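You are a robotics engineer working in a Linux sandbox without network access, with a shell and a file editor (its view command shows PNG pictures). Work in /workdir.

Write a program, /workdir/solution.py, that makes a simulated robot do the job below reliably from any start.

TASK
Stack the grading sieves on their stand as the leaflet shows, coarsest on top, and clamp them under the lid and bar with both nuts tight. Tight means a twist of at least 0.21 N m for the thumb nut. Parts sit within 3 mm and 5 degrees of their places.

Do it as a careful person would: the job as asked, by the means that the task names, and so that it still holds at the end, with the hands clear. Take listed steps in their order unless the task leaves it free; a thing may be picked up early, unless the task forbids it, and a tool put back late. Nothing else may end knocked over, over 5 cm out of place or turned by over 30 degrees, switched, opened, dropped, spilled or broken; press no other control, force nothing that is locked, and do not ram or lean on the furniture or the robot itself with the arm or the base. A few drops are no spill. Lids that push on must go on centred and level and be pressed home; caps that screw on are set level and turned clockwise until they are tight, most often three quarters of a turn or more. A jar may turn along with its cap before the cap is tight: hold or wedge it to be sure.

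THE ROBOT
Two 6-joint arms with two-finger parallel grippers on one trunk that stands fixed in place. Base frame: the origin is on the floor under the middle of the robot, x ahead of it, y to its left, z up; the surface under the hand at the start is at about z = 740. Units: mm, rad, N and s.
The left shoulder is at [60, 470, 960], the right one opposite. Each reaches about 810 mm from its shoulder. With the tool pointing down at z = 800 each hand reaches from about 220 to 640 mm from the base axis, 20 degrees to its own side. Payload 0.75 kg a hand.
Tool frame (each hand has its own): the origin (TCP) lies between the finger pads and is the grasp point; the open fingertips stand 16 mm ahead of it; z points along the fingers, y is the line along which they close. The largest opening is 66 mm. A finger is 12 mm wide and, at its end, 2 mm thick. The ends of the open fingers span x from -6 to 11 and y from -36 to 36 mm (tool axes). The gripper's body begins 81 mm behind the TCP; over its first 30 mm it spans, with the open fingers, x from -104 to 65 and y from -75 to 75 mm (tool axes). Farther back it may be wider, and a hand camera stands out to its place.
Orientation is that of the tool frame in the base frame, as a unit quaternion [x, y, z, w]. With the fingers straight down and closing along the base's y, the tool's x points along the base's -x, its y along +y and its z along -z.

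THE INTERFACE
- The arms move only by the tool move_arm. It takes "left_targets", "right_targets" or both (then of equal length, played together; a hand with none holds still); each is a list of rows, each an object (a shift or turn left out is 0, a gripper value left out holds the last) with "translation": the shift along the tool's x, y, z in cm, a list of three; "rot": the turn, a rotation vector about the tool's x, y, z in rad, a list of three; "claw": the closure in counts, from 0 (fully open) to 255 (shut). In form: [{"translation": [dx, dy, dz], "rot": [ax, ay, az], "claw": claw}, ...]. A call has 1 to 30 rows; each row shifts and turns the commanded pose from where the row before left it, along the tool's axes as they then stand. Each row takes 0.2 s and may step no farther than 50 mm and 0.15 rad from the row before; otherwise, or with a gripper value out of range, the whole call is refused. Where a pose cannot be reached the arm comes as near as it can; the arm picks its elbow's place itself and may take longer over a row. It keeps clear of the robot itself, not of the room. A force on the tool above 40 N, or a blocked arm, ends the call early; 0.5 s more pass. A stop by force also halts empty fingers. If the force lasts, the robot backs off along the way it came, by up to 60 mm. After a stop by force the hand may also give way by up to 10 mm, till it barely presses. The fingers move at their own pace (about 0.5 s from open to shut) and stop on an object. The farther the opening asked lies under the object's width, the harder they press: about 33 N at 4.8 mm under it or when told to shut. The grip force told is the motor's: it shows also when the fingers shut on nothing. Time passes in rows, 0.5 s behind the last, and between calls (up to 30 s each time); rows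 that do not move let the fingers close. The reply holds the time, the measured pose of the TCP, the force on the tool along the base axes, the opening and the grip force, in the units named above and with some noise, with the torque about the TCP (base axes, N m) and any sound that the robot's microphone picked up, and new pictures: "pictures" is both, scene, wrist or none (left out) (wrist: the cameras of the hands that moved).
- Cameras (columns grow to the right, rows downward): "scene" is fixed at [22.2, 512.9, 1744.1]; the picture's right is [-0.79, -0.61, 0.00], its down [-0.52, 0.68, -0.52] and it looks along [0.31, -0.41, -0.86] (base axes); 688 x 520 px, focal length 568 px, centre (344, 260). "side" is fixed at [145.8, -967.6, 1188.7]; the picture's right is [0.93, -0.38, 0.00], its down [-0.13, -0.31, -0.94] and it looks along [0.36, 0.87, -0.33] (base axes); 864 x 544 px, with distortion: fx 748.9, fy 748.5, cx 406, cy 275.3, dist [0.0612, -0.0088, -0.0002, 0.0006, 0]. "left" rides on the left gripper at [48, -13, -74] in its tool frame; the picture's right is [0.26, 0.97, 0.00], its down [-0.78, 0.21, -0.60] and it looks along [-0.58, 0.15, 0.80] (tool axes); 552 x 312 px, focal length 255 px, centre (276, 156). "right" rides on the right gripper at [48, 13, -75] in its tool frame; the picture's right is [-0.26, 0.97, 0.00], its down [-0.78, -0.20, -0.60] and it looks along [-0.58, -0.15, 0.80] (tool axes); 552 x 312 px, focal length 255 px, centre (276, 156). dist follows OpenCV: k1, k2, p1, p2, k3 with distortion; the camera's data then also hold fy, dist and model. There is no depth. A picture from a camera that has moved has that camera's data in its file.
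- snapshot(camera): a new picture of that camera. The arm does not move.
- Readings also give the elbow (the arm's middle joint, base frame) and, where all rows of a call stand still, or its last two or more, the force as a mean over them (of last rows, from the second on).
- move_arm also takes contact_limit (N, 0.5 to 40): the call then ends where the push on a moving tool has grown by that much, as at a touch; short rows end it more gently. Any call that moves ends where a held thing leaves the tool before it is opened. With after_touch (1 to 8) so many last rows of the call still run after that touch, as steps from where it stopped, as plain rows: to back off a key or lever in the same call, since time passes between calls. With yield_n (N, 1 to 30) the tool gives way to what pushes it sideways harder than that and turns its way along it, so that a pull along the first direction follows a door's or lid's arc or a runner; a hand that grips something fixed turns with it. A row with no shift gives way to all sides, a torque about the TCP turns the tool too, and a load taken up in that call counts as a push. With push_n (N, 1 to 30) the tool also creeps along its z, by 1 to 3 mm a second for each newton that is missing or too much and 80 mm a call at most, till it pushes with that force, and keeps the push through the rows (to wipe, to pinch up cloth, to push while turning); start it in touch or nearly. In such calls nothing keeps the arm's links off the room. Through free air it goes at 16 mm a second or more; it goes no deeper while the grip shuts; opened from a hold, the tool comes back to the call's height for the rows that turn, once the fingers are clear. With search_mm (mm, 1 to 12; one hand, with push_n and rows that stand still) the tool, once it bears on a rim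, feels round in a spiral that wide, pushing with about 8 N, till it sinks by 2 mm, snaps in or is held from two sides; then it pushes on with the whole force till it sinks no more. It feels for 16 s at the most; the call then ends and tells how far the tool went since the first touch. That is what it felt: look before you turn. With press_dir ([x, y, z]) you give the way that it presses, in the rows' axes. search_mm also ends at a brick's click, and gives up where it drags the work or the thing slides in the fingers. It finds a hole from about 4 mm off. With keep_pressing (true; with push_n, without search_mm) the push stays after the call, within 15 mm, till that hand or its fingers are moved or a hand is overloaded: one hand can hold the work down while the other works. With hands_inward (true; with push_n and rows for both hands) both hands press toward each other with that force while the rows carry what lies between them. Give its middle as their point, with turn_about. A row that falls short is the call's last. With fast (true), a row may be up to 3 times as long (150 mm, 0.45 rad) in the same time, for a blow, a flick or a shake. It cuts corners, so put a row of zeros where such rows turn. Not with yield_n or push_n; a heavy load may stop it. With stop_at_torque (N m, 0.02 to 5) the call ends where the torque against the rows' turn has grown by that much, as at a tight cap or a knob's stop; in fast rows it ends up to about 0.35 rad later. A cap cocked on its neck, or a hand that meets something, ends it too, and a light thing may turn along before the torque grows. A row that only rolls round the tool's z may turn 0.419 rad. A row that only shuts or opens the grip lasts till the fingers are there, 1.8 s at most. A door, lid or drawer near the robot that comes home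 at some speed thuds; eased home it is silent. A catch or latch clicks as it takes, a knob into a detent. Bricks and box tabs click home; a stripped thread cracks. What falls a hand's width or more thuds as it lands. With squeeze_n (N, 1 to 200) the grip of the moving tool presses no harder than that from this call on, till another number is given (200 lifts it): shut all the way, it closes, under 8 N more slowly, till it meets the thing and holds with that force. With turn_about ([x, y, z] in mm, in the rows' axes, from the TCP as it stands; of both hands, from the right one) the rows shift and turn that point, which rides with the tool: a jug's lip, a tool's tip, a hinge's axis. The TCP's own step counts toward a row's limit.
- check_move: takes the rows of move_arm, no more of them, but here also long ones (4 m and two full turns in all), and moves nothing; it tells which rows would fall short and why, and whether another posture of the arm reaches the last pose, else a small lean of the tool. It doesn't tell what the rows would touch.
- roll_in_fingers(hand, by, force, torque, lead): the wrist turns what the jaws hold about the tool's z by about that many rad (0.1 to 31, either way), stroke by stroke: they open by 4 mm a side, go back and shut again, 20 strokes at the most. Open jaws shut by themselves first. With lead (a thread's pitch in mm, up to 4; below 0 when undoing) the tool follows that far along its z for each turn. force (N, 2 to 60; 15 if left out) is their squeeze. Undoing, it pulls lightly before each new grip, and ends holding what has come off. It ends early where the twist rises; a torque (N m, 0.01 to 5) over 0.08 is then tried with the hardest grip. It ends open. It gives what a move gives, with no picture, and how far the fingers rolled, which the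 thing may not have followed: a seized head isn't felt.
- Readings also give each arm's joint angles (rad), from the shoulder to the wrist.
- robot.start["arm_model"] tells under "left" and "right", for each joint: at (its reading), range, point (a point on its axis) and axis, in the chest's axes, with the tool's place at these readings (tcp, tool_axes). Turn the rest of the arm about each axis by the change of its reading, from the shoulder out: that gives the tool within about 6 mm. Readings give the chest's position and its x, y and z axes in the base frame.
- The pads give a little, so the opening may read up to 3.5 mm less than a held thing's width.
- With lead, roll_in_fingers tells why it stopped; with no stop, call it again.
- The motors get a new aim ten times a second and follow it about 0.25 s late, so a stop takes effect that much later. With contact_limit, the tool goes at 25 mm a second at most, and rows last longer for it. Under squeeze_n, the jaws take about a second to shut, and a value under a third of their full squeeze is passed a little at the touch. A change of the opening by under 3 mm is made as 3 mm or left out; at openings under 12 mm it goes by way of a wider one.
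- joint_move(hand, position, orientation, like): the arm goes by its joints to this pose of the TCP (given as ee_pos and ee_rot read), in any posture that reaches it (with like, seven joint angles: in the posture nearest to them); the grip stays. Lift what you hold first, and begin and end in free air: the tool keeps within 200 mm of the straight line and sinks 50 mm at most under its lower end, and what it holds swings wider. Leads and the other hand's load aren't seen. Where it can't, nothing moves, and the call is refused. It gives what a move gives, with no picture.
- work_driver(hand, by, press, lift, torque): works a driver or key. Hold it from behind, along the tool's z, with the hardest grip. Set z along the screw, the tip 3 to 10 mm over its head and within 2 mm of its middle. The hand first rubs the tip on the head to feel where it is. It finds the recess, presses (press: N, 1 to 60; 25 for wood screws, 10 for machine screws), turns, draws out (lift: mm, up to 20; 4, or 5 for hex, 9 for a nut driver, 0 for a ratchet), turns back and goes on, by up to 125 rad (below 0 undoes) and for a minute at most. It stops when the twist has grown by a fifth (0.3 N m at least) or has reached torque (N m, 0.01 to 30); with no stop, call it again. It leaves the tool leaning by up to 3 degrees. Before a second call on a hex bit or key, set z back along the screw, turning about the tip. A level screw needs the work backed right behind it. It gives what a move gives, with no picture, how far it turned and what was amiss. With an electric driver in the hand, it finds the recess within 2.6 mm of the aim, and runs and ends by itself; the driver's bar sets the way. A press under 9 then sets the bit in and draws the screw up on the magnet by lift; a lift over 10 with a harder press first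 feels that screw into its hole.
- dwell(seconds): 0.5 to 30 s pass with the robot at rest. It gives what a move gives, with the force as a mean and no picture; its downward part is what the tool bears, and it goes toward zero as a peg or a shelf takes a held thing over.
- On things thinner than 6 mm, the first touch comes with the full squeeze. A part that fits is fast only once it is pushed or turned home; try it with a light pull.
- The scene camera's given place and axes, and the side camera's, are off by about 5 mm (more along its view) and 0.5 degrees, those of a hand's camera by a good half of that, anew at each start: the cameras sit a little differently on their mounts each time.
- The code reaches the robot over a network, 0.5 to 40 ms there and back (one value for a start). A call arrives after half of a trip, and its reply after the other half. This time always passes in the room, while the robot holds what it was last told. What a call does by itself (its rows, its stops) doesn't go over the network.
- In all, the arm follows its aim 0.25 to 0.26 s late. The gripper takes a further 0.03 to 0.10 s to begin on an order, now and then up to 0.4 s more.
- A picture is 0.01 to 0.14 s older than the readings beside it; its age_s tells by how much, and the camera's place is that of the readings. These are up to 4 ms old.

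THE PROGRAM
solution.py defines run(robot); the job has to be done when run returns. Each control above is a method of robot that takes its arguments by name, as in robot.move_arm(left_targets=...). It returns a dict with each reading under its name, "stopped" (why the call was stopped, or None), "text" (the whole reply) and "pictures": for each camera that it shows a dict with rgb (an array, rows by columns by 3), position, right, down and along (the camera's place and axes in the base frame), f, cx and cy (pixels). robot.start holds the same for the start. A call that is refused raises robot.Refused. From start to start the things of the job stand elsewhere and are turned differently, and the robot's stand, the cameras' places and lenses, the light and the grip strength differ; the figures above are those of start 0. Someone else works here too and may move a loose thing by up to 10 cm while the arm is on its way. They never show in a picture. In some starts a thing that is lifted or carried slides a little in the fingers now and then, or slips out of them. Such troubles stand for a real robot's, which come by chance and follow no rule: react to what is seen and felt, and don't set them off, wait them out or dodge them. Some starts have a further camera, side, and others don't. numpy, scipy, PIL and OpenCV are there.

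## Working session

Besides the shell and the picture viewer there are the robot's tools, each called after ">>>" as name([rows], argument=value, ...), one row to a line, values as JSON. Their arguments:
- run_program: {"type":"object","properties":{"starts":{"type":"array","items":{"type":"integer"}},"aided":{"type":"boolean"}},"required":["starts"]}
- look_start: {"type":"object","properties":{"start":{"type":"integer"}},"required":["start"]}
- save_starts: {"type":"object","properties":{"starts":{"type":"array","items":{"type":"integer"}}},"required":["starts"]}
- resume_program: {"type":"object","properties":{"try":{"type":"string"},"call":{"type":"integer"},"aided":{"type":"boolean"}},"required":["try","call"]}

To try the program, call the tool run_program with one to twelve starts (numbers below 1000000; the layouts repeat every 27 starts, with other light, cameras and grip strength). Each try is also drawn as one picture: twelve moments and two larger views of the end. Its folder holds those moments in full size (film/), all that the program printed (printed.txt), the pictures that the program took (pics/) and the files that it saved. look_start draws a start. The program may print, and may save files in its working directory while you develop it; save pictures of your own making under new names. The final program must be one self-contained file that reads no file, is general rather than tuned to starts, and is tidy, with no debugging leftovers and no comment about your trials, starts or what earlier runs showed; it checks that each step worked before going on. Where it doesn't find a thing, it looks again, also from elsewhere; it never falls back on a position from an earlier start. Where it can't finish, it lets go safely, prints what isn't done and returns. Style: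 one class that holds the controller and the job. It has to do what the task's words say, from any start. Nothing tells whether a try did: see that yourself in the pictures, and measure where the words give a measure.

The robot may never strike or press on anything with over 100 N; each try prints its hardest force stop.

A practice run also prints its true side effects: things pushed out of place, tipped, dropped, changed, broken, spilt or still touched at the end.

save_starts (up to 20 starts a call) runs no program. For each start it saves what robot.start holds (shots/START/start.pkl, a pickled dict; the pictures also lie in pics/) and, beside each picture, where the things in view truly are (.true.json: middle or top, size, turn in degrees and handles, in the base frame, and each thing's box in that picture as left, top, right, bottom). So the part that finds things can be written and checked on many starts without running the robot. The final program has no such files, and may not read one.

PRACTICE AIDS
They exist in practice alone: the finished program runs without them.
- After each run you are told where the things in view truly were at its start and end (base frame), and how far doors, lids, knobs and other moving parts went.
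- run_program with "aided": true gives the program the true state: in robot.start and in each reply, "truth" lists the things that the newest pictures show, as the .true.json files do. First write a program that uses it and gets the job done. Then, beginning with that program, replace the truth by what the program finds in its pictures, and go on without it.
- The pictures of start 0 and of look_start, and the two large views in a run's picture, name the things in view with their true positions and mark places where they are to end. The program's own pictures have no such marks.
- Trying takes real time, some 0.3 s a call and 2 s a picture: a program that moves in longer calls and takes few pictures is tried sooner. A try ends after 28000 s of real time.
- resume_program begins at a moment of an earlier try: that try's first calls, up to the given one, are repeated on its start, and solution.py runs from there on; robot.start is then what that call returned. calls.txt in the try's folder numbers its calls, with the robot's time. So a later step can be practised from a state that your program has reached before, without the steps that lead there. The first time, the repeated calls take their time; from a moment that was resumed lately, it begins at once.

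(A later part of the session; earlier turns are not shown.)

```bash
cd /workdir && cat src/g_stand.py
```

```text
    # ----- drawing the stand within reach -----

    def overreach(self, place, yaw):
        """How far the worse post lies beyond where an upright hand can turn its nut."""
        posts = [place + side * POST * turn(2, yaw)[..., 0] for side in (1, -1)]
        return np.max([np.min([apart(post.T, arm.shoulder).T for arm in self.arms], 0) for post in posts], 0) - NUT_REACH

    def awkwardness(self, place, yaw):
        """The cost of leaving the stand at this pose: its posts barely in reach, or its middle out of an arm's."""
        reaches = np.array([apart(place.T, arm.shoulder).T for arm in self.arms])
        beyond = (self.overreach(place, yaw) + 35).clip(0)
        return 0.25 * beyond ** 2 / (1 + beyond / 60) + (3 * (reaches - 590)).clip(0, 250).sum(0) + 3 * (reaches.min(0) - 580).clip(0)

    def room_for_stand(self, place, yaw):
        """The least gap between the stand's base at this pose and the boards, the table's edge and the leaflet."""
        edge = place[..., None, :] + rectangle(BASE)[::3, 0] @ np.swapaxes(turn(2, yaw), -1, -2)
        return at_cells(self.room.bare, edge).min(-1)

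    def pinch_pose(self, arm, post, skew, back=0.0):
        """The tool's pose for pinching a post low enough not to tip the stand."""
        bearing = heading(post - arm.shoulder) + skew
        return post * [1, 1, 0] + (TABLE + 76) * UP + (4 - back) * level(bearing), pointing(bearing, 63 * DEG)

    def pulls_after(self, last, least):
        """Every straight pull on either post that can follow another and keeps the base on the bare table."""
        for side in (1, -1):
            out = side * level(last.yaws[-1])
            ways = turn(2, np.arange(-105, 106, 15) * DEG) @ out
            paths = last.places[-1] + POST * out + np.arange(0, 241, 12)[:, None, None] * ways
            places, yaws = towed(last.places[-1] - PIVOT * out, paths, side)
            free = np.logical_and.accumulate(self.room_for_stand(places, yaws) > least)
            done, awkward = self.overreach(places, yaws) < -3, self.awkwardness(places, yaws)
            for step, way in np.argwhere(free):
                if step > 1:
                    effort = last.effort + 80 + 6 * step
                    yield SimpleNamespace(
                        side=side, path=paths[:step + 1, way], places=places[:step + 1, way], yaws=yaws[:step + 1, way],
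                        before=last, effort=effort, done=done[step, way], cost=effort + awkward[step, way])

    def choose_pinch(self, pull):
        """Settle which arm makes a pull and from which side it comes; False if none can."""
        rated = []
        for arm in self.arms:
            for skew in np.array([0, 25, -25]) * DEG:
                strain = abs(skew)
                for step, back in ((0, 55), (0, 0), (len(pull.path) // 2, 0), (-1, 0), (-1, 55)):
                    other = prism(2 * pull.places[step] - pull.path[step], TABLE + STUD, 20)
                    if np.isfinite(strain):
                        strain += self.strain(arm, *self.pinch_pose(arm, pull.path[step], skew, back), [other], 52, -1.5)
                rated.append((strain, arm, skew))
        strain, pull.arm, pull.skew = min(rated, key=lambda rating: rating[0])
        return strain < 12

    def plan_pulls(self):
        """The fewest and shortest pulls that bring both posts well within reach."""
        place, yaw = self.stand.place * [1, 1, 0], heading(self.stand.axes[:, 0])
        least = min(self.room_for_stand(place, yaw) - 4, 8)
        beam = [SimpleNamespace(places=[place], yaws=[yaw], effort=0, before=None, cost=self.awkwardness(place, yaw))]
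        best = beam[0] if self.overreach(place, yaw) < 0 else None
        for _ in range(4):
            pulls = sorted((pull for last in beam for pull in self.pulls_after(last, least)), key=lambda pull: pull.cost)
            beam, tried = [], set()
            for pull in pulls:
                if len(beam) == 25:
                    break
                cell = (*pull.places[-1] // 20, pull.yaws[-1] // 0.25, pull.side, pull.done)
                if cell not in tried and (best is None or pull.effort < best.cost) and self.choose_pinch(pull):
                    if pull.done and (best is None or pull.cost < best.cost):
                        best = pull
                    beam.append(pull)
                tried.add(cell)
        if best is None:
            raise RuntimeError('there is no room to draw the stand nearer')
        pulls = []
        while best.before:
            pulls, best = [best] + pulls, best.before
        return pulls

    def see_stand(self, arm):
        """Measure the stand's pose with this hand's camera."""
        self.take_turn(arm)
        self.set_fingers(arm, 66)
        view = self.look_at(arm, self.stand.place)
        fit = self.sight(view, self.stand, self.stand, (10, 10, 2, 0.005, 0.005, 0.12), 0.45) or self.hunt([view], self.stand, 40, 0.35)
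        if fit:
            self.stand.place, self.stand.axes = fit.place, fit.axes
        else:
            self.find(self.stand)

    def pinched(self, arm):
        """Where the post stands that this hand pinches."""
        tcp, tool = self.pose(arm)
        return (tcp - 4 * level(heading(tool[:, 2]))) * [1, 1, 0]

    def pull(self, pull):
        """Pinch a post and lead it along its path, aiming ahead by as much as the soft arm trails."""
        arm, post = pull.arm, self.posts()[pull.side < 0]
        self.set_fingers(arm, 52)
        self.go(arm, *self.pinch_pose(arm, post, pull.skew, 55))
        self.settle(arm, *self.pinch_pose(arm, post, pull.skew, 45), 4.0, 4.0)
        self.slide(arm, *self.pinch_pose(arm, post, pull.skew))
        self.settle(arm, *self.pinch_pose(arm, post, pull.skew), 3.0, 3.0)
        if self.set_fingers(arm, 0) > 3:
            lead, trail = np.zeros(3), [pull.path[0]]
            for post in [*pull.path[3:-1:3]] + [pull.path[-1]] * 4:
                moved = self.move(arm, [inverse(arm, *self.pinch_pose(arm, post + lead, pull.skew))], 10.0)
                trail += list(np.linspace(trail[-1], self.pinched(arm), 4)[1:])
                lead = lead + 0.8 * (post - trail[-1])
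                lead = unit(lead) * min(np.linalg.norm(lead), 55)
                strained = np.linalg.norm(self.now[arm.name + '_ft_force']) > 30
                if not moved or strained or self.opening(arm) < 3 or apart(trail[-1], pull.path[-1]) < 5:
                    break
            self.relax(arm)
            places, yaws = towed(pull.places[0] - pull.side * PIVOT * level(pull.yaws[0]), trail, pull.side)
            self.stand.place, self.stand.axes = places[-1] + TABLE * UP, turn(2, yaws[-1])
        self.set_fingers(arm, 52)
        self.slide(arm, *self.pinch_pose(arm, self.pose(arm)[0], pull.skew, 55))

    def stud_for(self, nut, place, yaw):
        """The side of the stud that a nut goes on, with the stand at this pose."""
        other = self.nuts[nut is self.nuts[0]]
        if other.seated:
            return -other.side
        pairs = [(part, k) for part, k in ((nut, 1), (other, -1)) if part.place is not None]
        return min((1, -1), key=lambda side: sum(
            apart(part.place, self.nearest_arm(place + k * side * POST * level(yaw)).shoulder) ** 2 for part, k in pairs))

    def seating_arm(self, part, place, yaw):
        """The arm that will most likely seat a part, with the stand at this pose."""
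        if part.kind == 'nut':
            return self.nearest_arm(place + self.stud_for(part, place, yaw) * POST * level(yaw))
        arm = self.nearest_arm(part.place)
        return arm if apart(place, arm.shoulder) < 635 else self.nearest_arm(place)

    def make_way(self, pulls):
        """Move one part out of the stand's way, or hand one across that the stand would cut off; False if there is none."""
        swept = [prism(place, 0, 14, BASE, yaw) for pull in pulls for place, yaw in zip(pull.places, pull.yaws)]
        moves = []
        for part in self.things()[1:]:
            arm = self.seating_arm(part, pulls[-1].places[-1], pulls[-1].yaws[-1])
            in_way = prism_gap(part.place + hull(part) @ part.axes.T, swept).min() < 0
            across = arm is not self.nearest_arm(part.place) and apart(part.place, arm.shoulder) > 580
            if in_way or across and part.kind in ('lid', 'bar', 'nut') and part.relays < 2:
                moves.append(((part.kind == 'nut', not in_way, part.place[0]), part, arm))
        if moves:
            self.shift(*min(moves, key=lambda move: move[0])[1:], swept)
        return bool(moves)

    def draw_stand(self):
        """Clear the way, and draw the stand to where both nuts can be turned."""
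        for _ in range(8):
            pulls = self.plan_pulls()
            if not pulls:
                return
            for _ in range(14):
                if not self.make_way(pulls):
                    break
            else:
                raise RuntimeError('the way for the stand does not come clear')
            before = self.stand.place
            self.see_stand(pulls[0].arm)
            if apart(before, self.stand.place) < 10:
                self.pull(pulls[0])
                self.see_stand(pulls[0].arm)
        if self.overreach(self.stand.place, heading(self.stand.axes[:, 0])) > 0:
            raise RuntimeError('the stand does not come within reach')
```

```bash
cd /workdir && cat src/h_job.py
```

```text
    # ----- stacking -----

    def support(self, part):
        """The top of the pile that a part is to go on; the bar and the nuts are carried by the stand's posts."""
        index = min([other is part for other in self.parts].index(True), len(self.layers) - 1)
        return self.layers[index - 1] if index else self.stand

    def seat(self, part):
        """Where a part's foot belongs; for a nut, where the thread takes it."""
        under = self.stand if part.kind in ('bar', 'nut') else self.support(part)
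        return under.place + STEP[part.kind] * UP + part.side * POST * under.axes[:, 0]

    def misfit(self, part, pose, seat):
        """How high the worse side of a part stands over its seat, and the level way to its low side."""
        slope = pose.axes[:, 2] * [1, 1, 0] * {'bar': POST, 'nut': NUT_RADIUS}.get(part.kind, BORE)
        return pose.place[2] - seat[2] + np.linalg.norm(slope), slope / max(np.linalg.norm(slope), 1.5)

    def sits(self, part, pose, slack=1):
        """Whether a part at this pose is down in its seat."""
        seat = self.seat(part)
        near, over = apart(pose.place, seat) < {'bar': 6, 'nut': 10}.get(part.kind, 5), self.misfit(part, pose, seat)[0]
        return near and over < slack * CAUGHT[part.kind] and (part.kind != 'nut' or over > -5)

    def shift_stack(self, by):
        for thing in [self.stand] + [part for part in self.parts if part.seated]:
            thing.place = thing.place + by

    def hand_over(self, arm):
        """Put the stack where this arm's calibration has it."""
        if arm.offset is not None:
            self.shift_stack(arm.offset - self.observer.offset)
            self.observer = arm

    def turn_stand(self, axes):
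        """Give the stand this heading, and with it the bar and the nuts on its studs."""
        before = heading(self.stand.axes[:, 0])
        self.stand.axes = turn(2, before + wrap(heading(axes[:, 0]) - before, np.pi))
        for part in self.parts[-3:]:
            if part.seated:
                part.place, part.axes = np.r_[self.seat(part)[:2], part.place[2]], self.stand.axes

    def see_top(self, view, top):
        """Measure the top of the pile, and move all of the stack to there."""
        fit = self.sight(view, top, top, (5, 5, 3, 0.005, 0.005, 0.02), least=0.15) or self.hunt([view], top, 20, 0.2)
        if fit is None:
            self.stand.lost = True
            raise RuntimeError(f'the {top.name} is not at its place')
        self.shift_stack(fit.place - top.place)
        if top is self.stand:
            self.turn_stand(fit.axes)

    def see_bar(self, views, yaws):
        """Take the stand's heading from the bar on it, which may have turned by one of these angles."""
        bar = self.layers[-1]
        guesses = [SimpleNamespace(place=bar.place, axes=turn(2, yaw) @ bar.axes) for yaw in yaws]
        fit = self.best_sight(views, bar, guesses, (1.5, 1.5, 0.3, 0.003, 0.003, 0.04), 0.25)
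        if fit:
            self.turn_stand(fit.axes)

    def see_tip(self, view, nut):
        """Measure the tip of a nut's stud, if it stands out well enough from the bar."""
        foot = self.seat(nut) + (COLLAR + BAR[2] - STEP['nut']) * UP
        guesses = [SimpleNamespace(place=foot + [x, y, 0], axes=np.eye(3)) for x in (-3, 0, 3) for y in (-3, 0, 3)]
        fit = self.best_sight([view], self.new_part('tip', 'stud'), guesses, (2, 2, 0.3, 0.003, 0.003, 0.003), 0.5)
        if fit and apart(fit.place, foot) < 6:
            self.shift_stack((fit.place - foot + 0.7 * view.tool[:, 0]) * [1, 1, 0])

    def find_stack(self):
        """Search for the stack from above; a top part or a loose nut that is not on it counts as lost."""
        seated = [part for part in self.layers[:-1] if part.seated]
        if not seated:
            return self.find(self.stand)
        top, arm = seated[-1], self.nearest_arm(self.stand.place)
        self.take_turn(arm)
        self.set_fingers(arm, 66)
        self.hand_over(arm)
        views = [self.look_at(arm, top.place, yaw) for yaw in (0.5, -0.5)]
        fit = self.hunt(views, top, 20) or self.hunt(views, top, 100)
        if fit is None:
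            top.seated = self.layers[-1].seated
            top.lost = not top.seated
            raise RuntimeError(f'the {top.name} is no longer to be seen on the stack')
        self.shift_stack(fit.place - top.place)
        self.stand.lost = False
        if self.layers[-1].seated:
            self.see_bar(views, np.arange(-4, 5) * 0.1)
        elif base := self.hunt(views, self.stand, 0):
            self.turn_stand(base.axes)
        for nut in self.nuts:
            if nut.seated and not nut.tight and not self.hunt(views + [self.look_at(arm, nut.place)], nut, 0, 0.2):
                nut.seated, nut.lost = False, True

    def see_studs(self, arm, top):
        """Measure the top of the stack and both studs in one view, from behind the nearer post."""
        stand, studs = self.stand, self.new_part('studs', 'studs')
        place = stand.place + 90 * unit(min(self.posts(), key=lambda post: apart(post, arm.shoulder)) - stand.place)
        place += max(apart(place, arm.shoulder) - 525, 0) * unit((arm.shoulder - place) * [1, 1, 0])
        self.go(arm, place + (STUD + 48) * UP, pointing(heading(stand.place - place), 10 * DEG))
        view = self.look(arm)
        self.see_top(view, top)
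        guesses = [SimpleNamespace(place=stand.place + along * stand.axes[:, 0], axes=turn(2, yaw) @ stand.axes)
                   for along in (-2, 2) for yaw in (-0.035, 0, 0.035)]
        fit = self.best_sight([view], studs, guesses, (3, 3, 1, 0.002, 0.002, 0.025), 0.55)
        if fit is None:
            stand.lost = True
            raise RuntimeError('the studs are not at their places')
        stand.place, stand.axes = np.r_[fit.place[:2], stand.place[2]], turn(2, heading(fit.axes[:, 0]))

    def see_support(self, part, plan):
        """Measure what a part is to rest on with the empty hand, last from where that hand will bring the part."""
        arm, support, stand = plan.arm, self.support(part), self.stand
        self.take_turn(arm)
        self.set_fingers(arm, 66)
        self.hand_over(arm)
        before, axis = support.place, stand.place
        if part.kind == 'nut':
            view = self.look_at(arm, support.place)
            self.see_top(view, support)
            self.see_bar([view], [0])
        elif part.kind in ('lid', 'bar'):
            self.see_studs(arm, support)
            plan.axes = stand.axes @ turn(2, np.pi * (stand.axes[:, 0] @ plan.axes[:, 0] < 0))
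        self.enter(arm, *self.grip_pose(arm, part, self.seat(part) + (DEPTH[part.kind] + 30) * UP, plan.axes, plan.lean))
        view = self.look(arm)
        self.leave(arm)
        if part.kind == 'nut':
            self.see_tip(view, part)
        else:
            self.see_top(view, support)
        if arm.offset is None:
            arm.offset, self.observer = support.place - before + (self.observer.offset if self.observer else 0), arm
        elif part.kind == 'sieve' and apart(support.place, before) < 6:
            lean = (support.place - axis) * [1, 1, 0]
            stand.place = np.r_[axis[:2], stand.place[2]] + unit(lean) * max(np.linalg.norm(lean) - 3, 0)

    def bring(self, part, axes):
        """Carry the held part to just over its seat."""
        arm, mouth = self.held.arm, self.seat(part) + DEPTH[part.kind] * UP
        tcp, tool = self.tool_for(mouth + 25 * UP, axes)
        aside = 85 * self.way_out(arm, tcp)
        self.go(arm, tcp + aside, tool)
        self.check_hold()
        if not self.held.seen:
            raise RuntimeError(f'it is unclear how the {part.name} sits in the fingers')
        self.slide(arm, *self.tool_for(mouth + 20 * UP, axes))
        self.slide(arm, *self.tool_for(mouth + 6 * UP, axes), 8.0)

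    def true_up(self, tries):
        """Sway the held part toward the stand's axis; the sieves under it follow within their play."""
        for _ in range(tries):
            if apart(self.held_pose().place, self.stand.place) > 0.8:
                self.sway(self.held.arm, (self.stand.place - self.held_pose().place) * [1, 1, 0])

    def nest(self, part, axes, offset):
        """Lower the held part into its support, trying a little aside where it catches."""
        arm, seat = self.held.arm, self.seat(part)
        mouth = seat + DEPTH[part.kind] * UP
        for attempt in range(8):
            self.check_hold()
            self.align(mouth + offset + 4 * UP, axes, 0.9)
            self.slide(arm, *self.tool_for(seat + offset - 2 * UP, axes), 4.0)
            self.check_hold()
            over, low_side = self.misfit(part, self.held_pose(), seat)
            if over < CAUGHT[part.kind]:
                return self.true_up({'pan': 0, 'sieve': 1, 'lid': 2}[part.kind])
            hinted = np.linalg.norm(low_side) > 0.9 and attempt < 3
            offset = offset + 2 * low_side if hinted else 2 * (1 + attempt // 5) * level(2.4 * attempt)
            self.slide(arm, *self.tool_for(mouth + offset + 6 * UP, axes), 8.0)
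        raise RuntimeError(f'the {part.name} does not go into its seat')

    def slip_on(self, part, axes):
        """Lower the held bar or nut over the studs, feeling round for them if it stops on their tips."""
        arm, seat = self.held.arm, self.seat(part)
        mouth, inward = seat + DEPTH[part.kind] * UP, unit((arm.shoulder - seat) * [1, 1, 0])
        probe, search, slack = (7, 2.5, 1) if part.kind == 'nut' else (10, 4, 3)
        self.check_hold()
        for aside in (0.5 * inward, 2.5 * inward):
            if not self.held.seen:
                break
            self.align(mouth + aside + 4 * UP, axes, 0.9)
            self.slide(arm, *self.tool_for(mouth + aside - probe * UP, axes), 4.0)
            self.check_hold()
            if self.misfit(part, self.held_pose(), mouth)[0] < -3:
                self.slide(arm, *self.tool_for(np.r_[self.held_pose().place[:2], seat[2] - 2], axes), 4.0)
            else:
                self.feel(arm, search)
            self.check_hold()
            pose = self.held_pose()
            if self.held.seen and self.sits(part, pose, slack):
                return
            tcp, tool = self.pose(arm)
            self.slide(arm, tcp + (mouth[2] + 16 - pose.place[2]) * UP, tool, 6.0)
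            self.slide(arm, *self.tool_for(mouth + 7 * UP, axes), 8.0)
        raise RuntimeError(f'the {part.name} does not go over the stud')

    def release(self, part):
        """Let go of a part on the stack, and see whether it sits."""
        fit = self.sight_lying(self.let_go(), part, part)
        if fit is None:
            raise RuntimeError(f'the {part.name} is not at its place')
        part.place, part.axes, part.seated = fit.place, fit.axes, self.sits(part, fit)
        if part.seated:
            part.place, part.axes = np.r_[fit.place[:2], self.seat(part)[2]], turn(2, heading(fit.axes[:, 0]))
            if part.kind == 'bar':
                self.turn_stand(fit.axes)

    def centre(self, part, plan):
        """Draw a seated sieve or lid, without pressing on it, till it lies midway between the posts."""
        for limit in {'sieve': [2.2], 'lid': [1.0, 1.4, 2.0]}.get(part.kind, ()):
            if part.seated and apart(part.place, self.stand.place) > limit:
                self.grasp(part, plan, 0)
                self.true_up(4)
                self.release(part)

    def plan_mount(self, part):
        """A way to take a part and seat it, after moving it nearer if need be."""
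        arms = [self.nearest_arm(self.seat(part))] if part.kind == 'nut' else self.arms
        for relays in range(4):
            plan = self.plan(part, self.seat(part), self.stand.axes, arms, STEEPEST[part.kind])
            if plan and plan.strain < 7 + 4 * relays and not self.on_stand(part.place):
                return plan
            self.shift(part, self.nearest_arm(self.seat(part)))
        raise RuntimeError(f'no arm can bring the {part.name} to its place')

    def mount(self, part):
        """Take a part, set it on the stack and see that it sits."""
        plan, offset = self.plan_mount(part), np.zeros(3)
        self.see_support(part, plan)
        self.take(part, plan)
        self.bring(part, plan.axes)
        for _ in range(3):
            if part.kind in ('bar', 'nut'):
                self.slip_on(part, plan.axes)
            else:
                self.nest(part, plan.axes, offset)
            self.release(part)
            self.centre(part, plan)
            if part.seated:
                return self.leave(plan.arm)
            offset = offset + 1.5 * self.misfit(part, part, self.seat(part))[1]
            self.grasp(part, plan, DEPTH[part.kind] + 4)
        raise RuntimeError(f'the {part.name} does not stay in its seat')

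    # ----- clamping -----

    def over_nut(self, arm, nut, rise):
        """Joint angles for an upright hand round a nut, with the wrist wound back."""
        place = np.r_[nut.place[:2], (nut.place[2] + self.layers[-1].place[2] + BAR[2]) / 2 + 21.5 + rise]
        joints = inverse(arm, place, pointing(heading(place - arm.shoulder)))
        if joints is None:
            raise RuntimeError(f'the {nut.name} is out of reach')
        return np.r_[joints[:5], -arm.sign * STROKE / 2]

    def see_nut(self, arm, nut):
        fit = self.sight(self.look(arm), nut, nut, (3, 3, 3, 0.01, 0.01, 0.1), least=0.2)
        if fit is None:
            self.stand.lost = True
            raise RuntimeError(f'the {nut.name} is not on its stud')
        self.shift_stack((fit.place - nut.place) * [1, 1, 0])
        nut.place = fit.place

    def centre_camera(self, arm, nut):
        """Take out the camera's sideways error, by which a nut seems to move when the wrist turns half round."""
        places = []
        for angle in (np.pi, -np.pi):
            self.roll(arm, angle, 0.4)
            self.see_nut(arm, nut)
            places.append(nut.place)
        error = (places[1] - places[0]) / 2 * [1, 1, 0]
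        arm.error[6:9] -= self.pose(arm)[1].T @ error
        self.shift_stack(-error)

    def stroke(self, arm, nut, angle, pace):
        """Grip a nut, turn it, let go and wind back; True if it resisted."""
        self.settle(arm, *forward(arm, self.over_nut(arm, nut, 0)), 1.0, 2.5, tries=12)
        self.relax(arm)
        if self.set_fingers(arm, 0) < GRIPPED['nut']:
            raise RuntimeError(f'the fingers missed the {nut.name}')
        start = arm.aim[5]
        resisted = not self.roll(arm, angle, pace, stop_at_torque=TWIST) and self.opening(arm) > 2 * NUT_RADIUS - 3.5
        self.set_fingers(arm, OPENING['nut'])
        self.see_nut(arm, nut)
        if apart(nut.place, self.pose(arm)[0]) > 7:
            raise RuntimeError(f'the {nut.name} has moved out of the middle of the hand')
        self.roll(arm, arm.sign * (start - arm.aim[5]), 0.4)
        return resisted

    def tighten(self, nut):
        """Turn a nut clockwise, stroke by stroke, till it resists twice over."""
        arm = self.nearest_arm(nut.place)
        self.take_turn(arm)
        self.set_fingers(arm, OPENING['nut'])
        self.hand_over(arm)
        self.travel(arm, self.over_nut(arm, nut, 22))
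        self.see_nut(arm, nut)
        self.move(arm, [self.over_nut(arm, nut, rise) for rise in (20, 0)], 8.0)
        self.centre_camera(arm, nut)
        for _ in range(12):
            if self.stroke(arm, nut, STROKE, 0.2) and self.stroke(arm, nut, 0.8, 0.05):
                nut.tight = nut.place[2] < self.layers[-1].place[2] + BAR[2] + 4
                break
        self.move(arm, [self.over_nut(arm, nut, 24)], 15.0)
        if not nut.tight:
            raise RuntimeError(f'the {nut.name} does not run down tight')

    def clamp(self):
        """Put on and tighten the nuts, first the one that is harder to reach, as the stand may shift meanwhile."""
        first, second = self.nuts
        if not first.seated:
            first.side = self.stud_for(first, self.stand.place, heading(self.stand.axes[:, 0]))
        second.side = -first.side
        for nut in sorted(self.nuts, key=lambda nut: -min(apart(self.seat(nut), arm.shoulder) for arm in self.arms)):
            if not nut.seated:
                self.mount(nut)
            if not nut.tight:
                self.tighten(nut)

    # ----- the job -----

    def carry_on(self):
        """Do whatever is still to do, in order."""
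        if self.room is None:
            self.survey()
        if self.stand.lost or self.stand.place is None:
            self.find_stack()
        for part in self.parts:
            if part.lost:
                self.find(part)
        if not self.layers[0].seated:
            self.draw_stand()
        for part in self.parts:
            if part.place is None:
                self.find(part)
            if not part.seated and part.kind != 'nut':
                self.mount(part)
        self.clamp()

    def recover(self):
        """Get the hand empty and clear after a step has failed."""
        arm = self.active
        if not self.held:
            self.set_fingers(arm, min(self.opening(arm) + 25, 66))
        if self.gaps(arm, self.joints(arm), self.obstacles(), self.opening(arm), self.held).min() < 20:
            self.back_off(arm)
        self.leave(arm)
        if self.held:
            self.set_aside()

    def put_down(self):
        """Lower a part that is still in the hand onto whatever lies under it, and let go."""
        if self.held:
            pose, prisms = self.held_pose(), np.reshape(self.obstacles(), (-1, 7))
            under = prism_gap(pose.place + hull(self.held.part) @ pose.axes.T, prisms).min(0) < 0
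            height = prisms[under, 2].max(initial=self.surface(pose.place))
            self.slide(self.held.arm, *self.tool_for(np.r_[pose.place[:2], min(height, pose.place[2])], pose.axes), 8.0)
            self.let_go()

    @staticmethod
    def attempt(step):
        """Do a step; gives the setback that ended it, if any."""
        try:
            step()
        except Exception as trouble:
            print('Setback:', trouble)
            return str(trouble)

    def work(self):
        """Do the job, taking it up again after each setback that has not come too often; leave the hands empty and clear."""
        setbacks = [self.attempt(self.carry_on)]
        while setbacks[-1] is not None and len(setbacks) < 25 and setbacks.count(setbacks[-1]) < 5:
            setback = self.attempt(self.recover)
            setbacks.append(setback if self.held else self.attempt(self.carry_on))
        if setbacks[-1] is not None:
            self.attempt(self.recover)
            self.attempt(self.put_down)
        for arm in self.arms:
            self.attempt(lambda: self.park(arm))
        undone = [f'the {part.name} is not in place' for part in self.parts if not part.seated]
        undone += [f'the {nut.name} is not tight' for nut in self.nuts if not nut.tight]
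        print('Not done: ' + '; '.join(undone) if undone else 'The sieves are stacked and clamped.')


def run(robot):
    SieveStacker(robot).work()
```

```bash
cd /workdir && cat src/d_vision.py
```

```text
    # ----- pictures -----

    def develop(self, reply, camera):
        """Turn a camera's picture into a view: balanced colours, colour labels and the fingers' mask."""
        picture = reply['pictures'][camera]
        rgb = cv2.GaussianBlur(picture['rgb'].astype(np.float32), (0, 0), 0.6)
        rgb *= self.white_balance(camera, rgb)
        view = SimpleNamespace(rgb=rgb, focal=picture['f'], arm=None,
                               centre=np.array([picture['cx'], picture['cy']]) - 0.5,
                               free=np.pad(np.ones(np.array(rgb.shape[:2]) - 6, np.uint8), 3))
        smooth = cv2.GaussianBlur(chroma(rgb), (0, 0), 0.5)
        view.label = np.uint8(np.linalg.norm(smooth[..., None, :] - np.float32(list(PAINTS.values())), axis=-1).argmin(-1))
        view.eye, view.axes = camera_pose(picture)
        for arm in self.arms:
            if arm.name == camera:
                view.arm, view.joints, view.width = arm, self.reading(arm), self.opening(arm)
                self.aim_view(view)
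                self.mask_fingers(view)
        return view

    def white_balance(self, camera, rgb):
        """The gains that give the table top its known colour, kept as a running median for each camera."""
        pixels = rgb[::3, ::3].reshape(-1, 3)
        pixels = pixels[(pixels[:, 1] > 45) & (pixels[:, 1] < 230)]
        ratios = pixels / pixels[:, 1:2]
        ratios = ratios[(ratios[:, 0] < 0.87) & (ratios[:, 2] < 0.93)]
        mode, near = TABLE_RGB, []
        for reach in (0.14, 0.1, 0.06, 0.06):
            near = ratios[np.linalg.norm(ratios - mode, axis=1) < reach]
            mode = np.median(near, 0) if len(near) else mode
        gains = self.gains.setdefault(camera, [])
        if len(near) > 300:
            gains.append(TABLE_RGB / mode)
        return np.float32(np.median(gains, 0) if gains else np.ones(3))

    def aim_view(self, view):
        """Place a hand's view by the present calibration."""
        arm = view.arm
        view.tcp, view.tool = forward(arm, view.joints + arm.error[:6])
        view.eye = view.tcp + view.tool @ (arm.mount[0] + arm.error[6:9])
        view.axes = view.tool @ from_vector(arm.error[9:]) @ arm.mount[1]

    def mask_fingers(self, view):
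        covered = np.zeros_like(view.free)
        for side in (1, -1):
            corners = finger(view.width, side)
            points = (corners[:, None] + np.linspace(0, 1, 25)[:, None, None, None] * (corners - corners[:, None]))
            pixels, depth = self.project(view, view.tcp + points.reshape(-1, 3) @ view.tool.T)
            cv2.fillConvexPoly(covered, cv2.convexHull(np.int32(pixels[depth > 8])), 1)
        dark = (view.label == LABELS.index('grey')) | (view.rgb.max(-1) < 45)
        view.free &= 1 - cv2.dilate(cv2.dilate(covered, np.ones((15, 15))) & dark | cv2.erode(covered, np.ones((15, 15))),
                                    np.ones((5, 5)))

    @staticmethod
    def project(view, points):
        seen = (points - view.eye) @ view.axes
        return seen[..., :2] / np.maximum(seen[..., 2:], 1) * view.focal + view.centre, seen[..., 2]

    def visible(self, view, points):
        pixels, depth = self.project(view, points)
        return (depth > 20) & (sample(view.free, np.clip(pixels, -5, 5000)) > 0)

    # ----- finding things in plan views -----

    def plan_view(self, views, height, paints):
        """The share of each group of paints at each cell of a level plane, and how well the cell was seen."""
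        points = np.dstack([GRID_X, GRID_Y, np.full(GRID_X.shape, height)]).astype(np.float32)
        shares, seen = np.zeros((len(paints),) + GRID_X.shape, np.float32), np.zeros(GRID_X.shape, np.float32)
        for view in views:
            pixels, depth = self.project(view, points)
            pixels = np.clip(pixels, -5, 5000).astype(np.float32)
            label = cv2.remap((view.label + 1) * view.free, pixels, None, cv2.INTER_NEAREST)
            steep = (view.eye[2] - height) / np.linalg.norm(points - view.eye, axis=-1)
            weight = np.where((label > 0) & (depth > 20) & (steep > 0.45), steep ** 6, 0)
            seen += weight
            for share, group in zip(shares, paints):
                share += weight * np.isin(label, [LABELS.index(paint) + 1 for paint in group])
        return shares / np.maximum(seen, 1e-6), seen

    def candidates(self, part, views, near=None, reach=130):
        """The likeliest poses of a part that lies on the table, best first."""
        paint = part.name if part.kind == 'sieve' else 'grey'
        height = (TABLE + BOARD) / 2 + (MIDDLE[part.kind] if part.kind != 'bar' else 18)
        (own, bare), seen = self.plan_view(views, height, [[paint], ['table', 'board']])
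        inside = self.room.inside if self.room else np.full(GRID_X.shape, 99)
        seen = np.float32((seen > 0) & (inside > -3))
        if part.kind == 'sieve':
            own, bare = cv2.dilate(own, np.ones((3, 3))), 1 - own
        yaws = np.arange(0, 180, 6) * DEG if part.kind in ('stand', 'bar') else [0.0]
        scores = []
        for yaw in yaws:
            score = 1
            for image, kernel in zip((own, bare), stencil(part.kind, yaw)):
                kernel = np.float32(kernel / kernel.sum())
                score = score * cv2.filter2D(image * seen, -1, kernel) / (0.7 * cv2.filter2D(seen, -1, kernel) + 0.3)
            scores.append(score)
        best, which = np.max(scores, 0), np.argmax(scores, 0)
        best[inside < -3] = 0
        if near is not None:
            best[np.hypot(GRID_X - near[0], GRID_Y - near[1]) > reach] = 0
        if part.kind == 'nut':
            others = [footprint(other) for other in self.things() if other is not part]
            best[prism_gap(np.dstack([GRID_X, GRID_Y]), others).min(-1, initial=99) < 4] = 0
        found = []
        while len(found) < 5 and best.max() > 0.3:
            cell = np.unravel_index(best.argmax(), best.shape)
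            place = np.array([GRID_X[cell], GRID_Y[cell], 0.0])
            place[2] = self.surface(place) + (BAR_LIFT if part.kind == 'bar' else 0)
            found.append(SimpleNamespace(place=place, axes=turn(2, yaws[which[cell]]), score=float(best[cell])))
            best[np.hypot(GRID_X - place[0], GRID_Y - place[1]) < (25 if part.kind == 'nut' else 70)] = 0
        return found

    # ----- fitting outlines -----

    def edges(self, view, part, place, axes, window):
        """Edges across the part's outline within so many pixels: how good, how far off, and how a move shifts them."""
        steps = np.arange(-window - 2, window + 2.1, 0.5)
        scores, misses, rows, total = [], [], [], 0
        for test, outline in outlines(part, axes.T @ (view.eye - place)):
            total += len(outline)
            outline = outline @ axes.T
            outline = outline[self.visible(view, place + outline[:, 0])] if len(outline) else outline
            if not len(outline):
                continue
            points = place + outline[:, 0]
            pixels, depth = self.project(view, points)
            along = self.project(view, points + (0.4 if part.kind in ('nut', 'tip') else 1.0) * outline[:, 1])[0] - pixels
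            normals = unit(along[:, ::-1] * [1, -1])
            normals *= np.sign(((self.project(view, points + 0.1 * outline[:, 2])[0] - pixels) * normals).sum(1))[:, None]
            across = pixels[:, None] + steps[:, None] * normals[:, None]
            rgb = np.median([sample(view.rgb, across + k * along[:, None]) for k in (-1.8, -0.9, 0, 0.9, 1.8)], 0)
            change = np.linalg.norm(rgb[:, 2:] - rgb[:, :-2], axis=2)
            before, peak, after = change[:, 2:-4], change[:, 3:-3], change[:, 4:-2]
            like = np.array([likeness(rgb, option) for option in test.split(' or ')])
            drop = (like[..., :-8] - like[..., 8:]).max(0)
            found = (peak >= before) & (peak >= after) & (drop > 0.1) & (sample(view.free, across)[:, 4:-4] > 0)
            scores.append(found * np.sqrt(peak) * np.minimum(drop, 0.8))
            misses.append(steps[4:-4] + 0.25 * (before - after) / np.minimum(before - 2 * peak + after, -1e-6))
            lever = np.column_stack([normals * view.focal, -((pixels - view.centre) * normals).sum(1)])
            lever = lever / depth[:, None] @ view.axes.T
            rows.append(np.hstack([lever, np.cross(outline[:, 0] - MIDDLE[part.kind] * axes[:, 2], lever)]))
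        if sum(map(len, rows)) < 12:
            return None
        return SimpleNamespace(score=np.vstack(scores), miss=np.vstack(misses), rows=np.vstack(rows), steps=steps[4:-4], total=total)

    @staticmethod
    def likeliest_move(edges, spread):
        """The move of a part, out of many tried, that lays most of its outline on edges."""
        random = np.random.default_rng(0)
        score = edges.score / (0.6 * edges.score.max(1, keepdims=True) + 0.6)
        moves, scatter = np.zeros((1, 6)), 1.3
        for blur in np.geomspace(max(edges.steps[-1] / 6, 1.2), 0.8, 4):
            moves = moves[random.integers(len(moves), size=1500)] + scatter * random.normal(size=(1500, 6))
            field = (score[:, None] * np.exp(-0.5 * ((edges.steps[:, None] - edges.steps) / blur) ** 2)).max(2)
            index = np.rint(2 * (edges.rows @ spread @ moves.T - edges.steps[0])).astype(int) + 1
            value = np.take_along_axis(np.pad(field, ((0, 0), (1, 1))), index.clip(0, len(edges.steps) + 1), 1).sum(0)
            moves, scatter = moves[np.argsort(0.4 * (moves ** 2).sum(1) - value)[:25]], scatter * 0.42
        return spread @ moves[0]

    def fit(self, view, part, guess, spread):
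        """Fit a part's outline to a view. spread: the shifts and turns from the guess that are still likely."""
        spread, offset = np.diag(spread) if np.ndim(spread) == 1 else spread, MIDDLE[part.kind] * UP
        prior = np.linalg.inv(spread @ spread.T)
        middle, axes, moved = guess.place + guess.axes @ offset, guess.axes, np.zeros(6)
        widest = np.clip(3 * abs(spread[:3]).max() * view.focal / np.linalg.norm(middle - view.eye), 5, 32)
        for stage, window in enumerate((widest, widest / 2 + 2, 3.0, 2.5)):
            edges = self.edges(view, part, middle - axes @ offset, axes, window)
            if edges is None or edges.score.any(1).sum() < 12:
                return None
            if stage < 2:
                step = self.likeliest_move(edges, spread / (1 + stage))
            else:
                found = edges.score.any(1)
                pick = (edges.score * np.exp(-0.5 * (edges.steps / window) ** 2))[found].argmax(1)
                miss, rows = edges.miss[found, pick], edges.rows[found]
                step, scale = np.zeros(6), window * 0.3
                for _ in range(6):
                    weight = 1 / (1 + ((miss - rows @ step) / scale) ** 2) ** 2 / scale ** 2
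                    information = rows.T @ (rows * weight[:, None]) + prior
                    step = np.linalg.solve(information, rows.T @ (weight * miss) - prior @ moved)
            middle, axes, moved = middle + step[:3], from_vector(step[3:]) @ axes, moved + step
        good = (abs(miss - rows @ step) < 1.0).sum()
        return SimpleNamespace(place=middle - axes @ offset, axes=axes, middle=middle, doubt=np.linalg.inv(information),
                               match=good / len(found), share=good / edges.total, view=view)

    # ----- calibration -----

    def remember(self, part, fit):
        """Keep where a hand's camera saw a resting part, as evidence for the calibration."""
        view = fit.view
        ray = view.axes.T @ (fit.middle - view.eye)
        doubt = view.axes.T @ fit.doubt[:3, :3] @ view.axes * 2 + np.outer(ray, ray) * 0.008 ** 2
        doubt += np.eye(3) * (0.5 ** 2 + ray @ ray * 0.002 ** 2)
        self.sightings.append(SimpleNamespace(view=SimpleNamespace(arm=view.arm, joints=view.joints), ray=ray,
                                              whiten=np.linalg.cholesky(np.linalg.inv(doubt)).T, mark=part.mark))

    def calibrate(self):
        """Find the joints' zero errors and the cameras' seats that make all the sightings agree."""
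        marks = list({id(s.mark): s.mark for s in self.sightings}.values())
        column = {id(mark): 24 + 3 * k for k, mark in enumerate(marks)}
        spread = np.tile(np.r_[np.array([1.5, 1.5, 2, 3, 3, 3]) * DEG, [2.0] * 3, [0.3 * DEG] * 3], 2)
        for softness in (30, 10, 4, 2.5, 2.5):
            size = 24 + 3 * len(marks)
            normal, right = np.zeros((size, size)), np.zeros(size)
            normal[:24, :24] = np.diag(spread ** -2)
            right[:24] = -np.concatenate([arm.error for arm in self.arms]) * spread ** -2
            for mark in marks:
                k = column[id(mark)]
                sure = np.array([100.0, 100.0, mark.doubt]) ** -2
                sure[2] /= 1 + ((mark.height - mark.point[2]) / mark.doubt / softness) ** 2
                normal[k:k + 3, k:k + 3] += np.diag(sure)
                right[k + 2] += sure[2] * (mark.height - mark.point[2])
            for sighting in self.sightings:
                view, arm, point = sighting.view, sighting.view.arm, sighting.mark.point
                self.aim_view(view)
                whiten = sighting.whiten @ view.axes.T
                miss = whiten @ (point - view.eye - view.axes @ sighting.ray)
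                rows = whiten @ np.hstack([jacobian(arm, view.joints + arm.error[:6], point)[:3], view.tool,
                                           np.cross(view.tool.T, point - view.eye).T, -np.eye(3)])
                weight = 1 / (1 + miss @ miss / softness ** 2)
                index = np.r_[12 * self.arms.index(arm) + np.arange(12), column[id(sighting.mark)] + np.arange(3)]
                normal[np.ix_(index, index)] += weight * rows.T @ rows
                right[index] += weight * rows.T @ miss
                sighting.miss = np.linalg.norm(miss)
            step = np.linalg.solve(normal, right)
            for k, arm in enumerate(self.arms):
                arm.error = arm.error + step[12 * k:12 * k + 12]
            for mark in marks:
                mark.point = mark.point + step[column[id(mark)]:][:3]
        self.doubt = np.sqrt(np.diag(np.linalg.inv(normal))[:24])

    # ----- knowing where things are -----

    def sight(self, view, part, guess, spread=(5, 5, 4, 0.08, 0.08, 0.06), least=0.3):
        """A fit that is good enough to trust, with at least this share of the outline seen, or None."""
        spins = turn(2, np.array([0, 15, 30] if part.kind == 'nut' else [0]) * DEG)
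        fits = [self.fit(view, part, SimpleNamespace(place=guess.place, axes=guess.axes @ spin), spread) for spin in spins]
        fit = max(filter(None, fits), key=lambda fit: fit.share, default=None)
        if fit is None or fit.match < 0.4 or fit.share < least:
            return None
        if part.kind not in ('bar', 'stand', 'studs'):
            fit.axes = swung(guess.axes, fit.axes[:, 2])
        if part.kind in ('pan', 'lid') and least >= 0.3:
            knob, disc = (np.median(sample(view.rgb, self.project(view, fit.place + ring[:, 0] @ fit.axes.T)[0]))
                          for ring in (circle(8, KNOB_TOP - 3), circle(32, LID_TOP)))
            if (knob < 0.55 * disc) != (part.kind == 'lid'):
                return None
        return fit

    def sight_lying(self, view, part, guess, least=0.2):
        """A fit of a resting part: lying flat, unless it clearly does not."""
        place = guess.place + MIDDLE[part.kind] * (guess.axes[:, 2] - UP)
        flat, loose = SimpleNamespace(place=place, axes=swung(guess.axes, UP)), not self.on_stand(place)
        if loose:
            place[2] = self.surface(place) + (BAR_LIFT if part.kind == 'bar' else 0)
        fits = [self.sight(view, part, flat, (5, 5, 2, 0.004, 0.004, 0.1), least=least),
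                self.sight(view, part, guess, (5, 5, 4, 0.15, 0.15, 0.1), least=least)]
        if part.kind == 'nut' and loose and not any(fit and fit.match > 0.72 for fit in fits):
            fits += [self.sight(view, part, pose, (4, 4, 2, 0.15, 0.15, 0.15), least=0.5) for pose in tumbles(flat)]
        fit = max(filter(None, fits), key=lambda fit: fit.share * (1.12 if fit is fits[0] else 1), default=None)
        if fit and part.kind == 'nut':
            fit.axes = swung(guess.axes, fit.axes[:, 2])
        return fit

    def best_sight(self, views, part, guesses, spread, least):
        fits = [self.sight(view, part, guess, spread, least) for view in views for guess in guesses]
        return max(filter(None, fits), key=lambda fit: fit.share * fit.match, default=None)

    def hunt(self, views, part, reach, least=0.25):
        """The best fit of an upright part within this reach of where it was, or None."""
        steps = np.arange(-reach, reach + 1, 20)
        yaws = np.arange(-1 - reach // 40, 2 + reach // 40) * 0.17 if part.kind == 'stand' else [0]
        guesses = [SimpleNamespace(place=part.place + [x, y, 0], axes=turn(2, yaw) @ part.axes)
                   for x in steps for y in steps for yaw in yaws]
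        return self.best_sight(views, part, guesses, (7, 7, 2, 0.005, 0.005, 0.06), least)

    def locate(self, part, views, near=None):
        """Search the views for a part that lies on the table; True if it was found."""
        best, most = [], 0.3 if part.kind == 'nut' else 0.0
        for guess in self.candidates(part, views, near):
            spread = (6, 6, 4, 0.1, 0.1, 0.08) if part.kind != 'stand' else (6, 6, 2, 0.01, 0.01, 0.08)
            if part.kind == 'nut' and near is not None:
                fits = [fit for fit in (self.sight_lying(view, part, guess, 0.3) for view in views) if fit]
            else:
                fits = [fit for fit in (self.sight(view, part, guess, spread) for view in views) if fit]
            evidence = guess.score * max((fit.share * fit.match for fit in fits), default=0)
            if evidence > most:
                best, most = fits, evidence
        if best:
            self.accept(part, best, anew=True)
        return bool(best)

    def accept(self, part, fits, anew=False):
        """Take a part's pose from its surest fit, and let the hands' fits count toward the calibration."""
        fit = min(fits, key=lambda fit: np.trace(fit.doubt[:3, :3]) + (0 if fit.view.arm else 100))
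        if anew or part.mark is None or apart(fit.middle, part.mark.point) > 8:
            part.mark = SimpleNamespace(point=fit.middle, height=fit.middle[2], doubt=50.0)
        part.place, part.axes = fit.place, fit.axes
        self.rest_mark(part)
        for fit in fits:
            if fit.view.arm:
                self.remember(part, fit)

    def rest_mark(self, part):
        """Tell the calibration how high a part must lie, where that is known."""
        reach = {'nut': NUT_RADIUS, 'bar': 0, 'stand': 0}.get(part.kind, RADIUS - 3)
        low, high = self.surface(part.place, -0.3 * reach), self.surface(part.place, reach)
        rest = (low + high) / 2 + (BAR_LIFT if part.kind == 'bar' else 0)
        if abs(part.place[2] - rest) < 12 and tilt(part.axes) < 0.3:
            part.mark.height = rest + MIDDLE[part.kind]
            part.mark.doubt = 1.0 if low == high and self.room else 4.0

    def sweep(self, arm):
        """Views of the table from all over an arm's side."""
        self.take_turn(arm)
        views = []
        for pose in SURVEY:
            self.travel(arm, self.posture(arm, *pose))
            views.append(self.look(arm))
        return views

    def survey(self):
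        """Calibrate the arms on the sieves, then find everything and map the room."""
        for arm in self.arms:
            self.move(arm, [self.lifted(arm, self.joints(arm), 1035), self.posture(arm, 15, 250, 1040)])
            arm.parked = True
        views = [view for arm in self.arms for view in self.sweep(arm)]
        self.understand(views, [self.overlook()])

    def understand(self, views, fixed):
        for part in self.layers[1:7]:
            fits = [self.sight(view, part, guess, (8, 8, 12, 0.08, 0.08, 0.01)) for view in views
                    if (view.label == LABELS.index(part.name)).sum() > 150 for guess in self.candidates(part, [view])[:1]]
            fits = [fit for fit in fits if fit]
            if fits:
                point = np.median([fit.middle for fit in fits], 0)
                part.mark = SimpleNamespace(point=point, height=BOARD - 1 + MIDDLE['sieve'], doubt=3.0)
                for fit in fits:
                    self.remember(part, fit)
        for _ in range(2):
            self.calibrate()
            self.sightings = []
            for view in views:
                self.aim_view(view)
            for part in [self.stand] + self.parts:
                part.place = None
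            for part in [self.stand] + self.parts:
                self.locate(part, views) or self.locate(part, fixed)
            self.map_room(views + fixed)
        self.calibrate()
        for part in self.things():
            part.place = part.mark.point - MIDDLE[part.kind] * part.axes[:, 2]
```

```bash
cd /workdir && cat tr.sh; ls runs/027_start66; grep -n 'shift\|pull\|!!\|mount\|draw_stand' runs/027_start66/trace.txt | head -80; cat runs/027_start66/printed.txt
```

```text
#!/bin/bash
# tr.sh run [from [to [exclude-regex]]]
d=/workdir/runs/$1; [ -d $d ] || d=$(ls -d /workdir/runs/$1* | tail -1); f=$d/trace.txt
awk -v a=${2:-0} -v b=${3:-99999} '$1>=a && $1<=b {$2=""; print}' $f | grep -v -E "${4:-checkpoint|set_fingers|travel}" | sed 's/\[ /[/g; s/ \]/]/g' | cut -c1-150
__pycache__
calls.txt
film
film.png
job.py
log.pkl
pics
printed.txt
sights.pkl
solution.py
state_108.pkl
state_128.pkl
state_151.pkl
state_171.pkl
state_190.pkl
state_193.pkl
state_215.pkl
state_226.pkl
state_247.pkl
state_255.pkl
state_279.pkl
state_302.pkl
state_327.pkl
state_349.pkl
state_372.pkl
state_381.pkl
state_415.pkl
state_423.pkl
state_446.pkl
state_455.pkl
state_46.pkl
state_476.pkl
state_500.pkl
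state_68.pkl
state_88.pkl
trace.txt
3:  46   83.8  draw_stand 
4:  46   83.8   shift pan left
30:  68  147.4   checkpoint shift real 400
31:  68  147.4   shift bar left
57:  88  180.5   checkpoint shift real 446
58:  88  180.5   shift bar left
83: 108  208.0   checkpoint shift real 484
84: 108  208.0   shift lid left
109: 128  241.3   checkpoint shift real 526
110: 128  241.3   shift lid left
136: 151  284.2   checkpoint shift real 575
137: 151  284.2   shift first nut left
162: 171  319.2   checkpoint shift real 618
167: 174  325.1   pull 
174: 190  352.1   checkpoint pull real 652
179: 193  359.6  checkpoint draw_stand real 658
180: 193  359.6  mount pan
220: 226  412.3  checkpoint mount real 712
221: 226  412.3  mount purple
262: 255  460.3  checkpoint mount real 762
263: 255  460.3  mount blue
321: 302  529.0  checkpoint mount real 836
322: 302  529.0  mount green
380: 349  595.7  checkpoint mount real 918
381: 349  595.7  mount yellow
423: 381  645.9  checkpoint mount real 975
424: 381  645.9  mount orange
439: 394  672.3    !! take RuntimeError('the orange was not at its place')
442: 395  673.5  mount orange
483: 423  720.1  checkpoint mount real 1042
484: 423  720.1  mount red
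525: 455  767.1  checkpoint mount real 1089
526: 455  767.1  mount lid
584: 500  830.7  checkpoint mount real 1194
585: 500  830.7  mount bar
586: 500  830.7   shift bar left
587: 500  830.7    !! shift RuntimeError('there is no way to move the bar')
591: 502  833.5  mount bar
592: 502  833.5   shift bar left
593: 502  833.5    !! shift RuntimeError('there is no way to move the bar')
596: 503  834.5  mount bar
597: 503  834.5   shift bar left
598: 503  834.5    !! shift RuntimeError('there is no way to move the bar')
601: 504  835.5  mount bar
602: 504  835.5   shift bar left
603: 504  835.5    !! shift RuntimeError('there is no way to move the bar')
606: 505  836.5  mount bar
607: 505  836.5   shift bar left
608: 505  836.5    !! shift RuntimeError('there is no way to move the bar')
Setback: the orange was not at its place
Setback: there is no way to move the bar
Setback: there is no way to move the bar
Setback: there is no way to move the bar
Setback: there is no way to move the bar
Setback: there is no way to move the bar
Not done: the bar is not in place; the first nut is not in place; the second nut is not in place; the first nut is not tight; the second nut is not tight
real 1203 s cpu 103 s
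```

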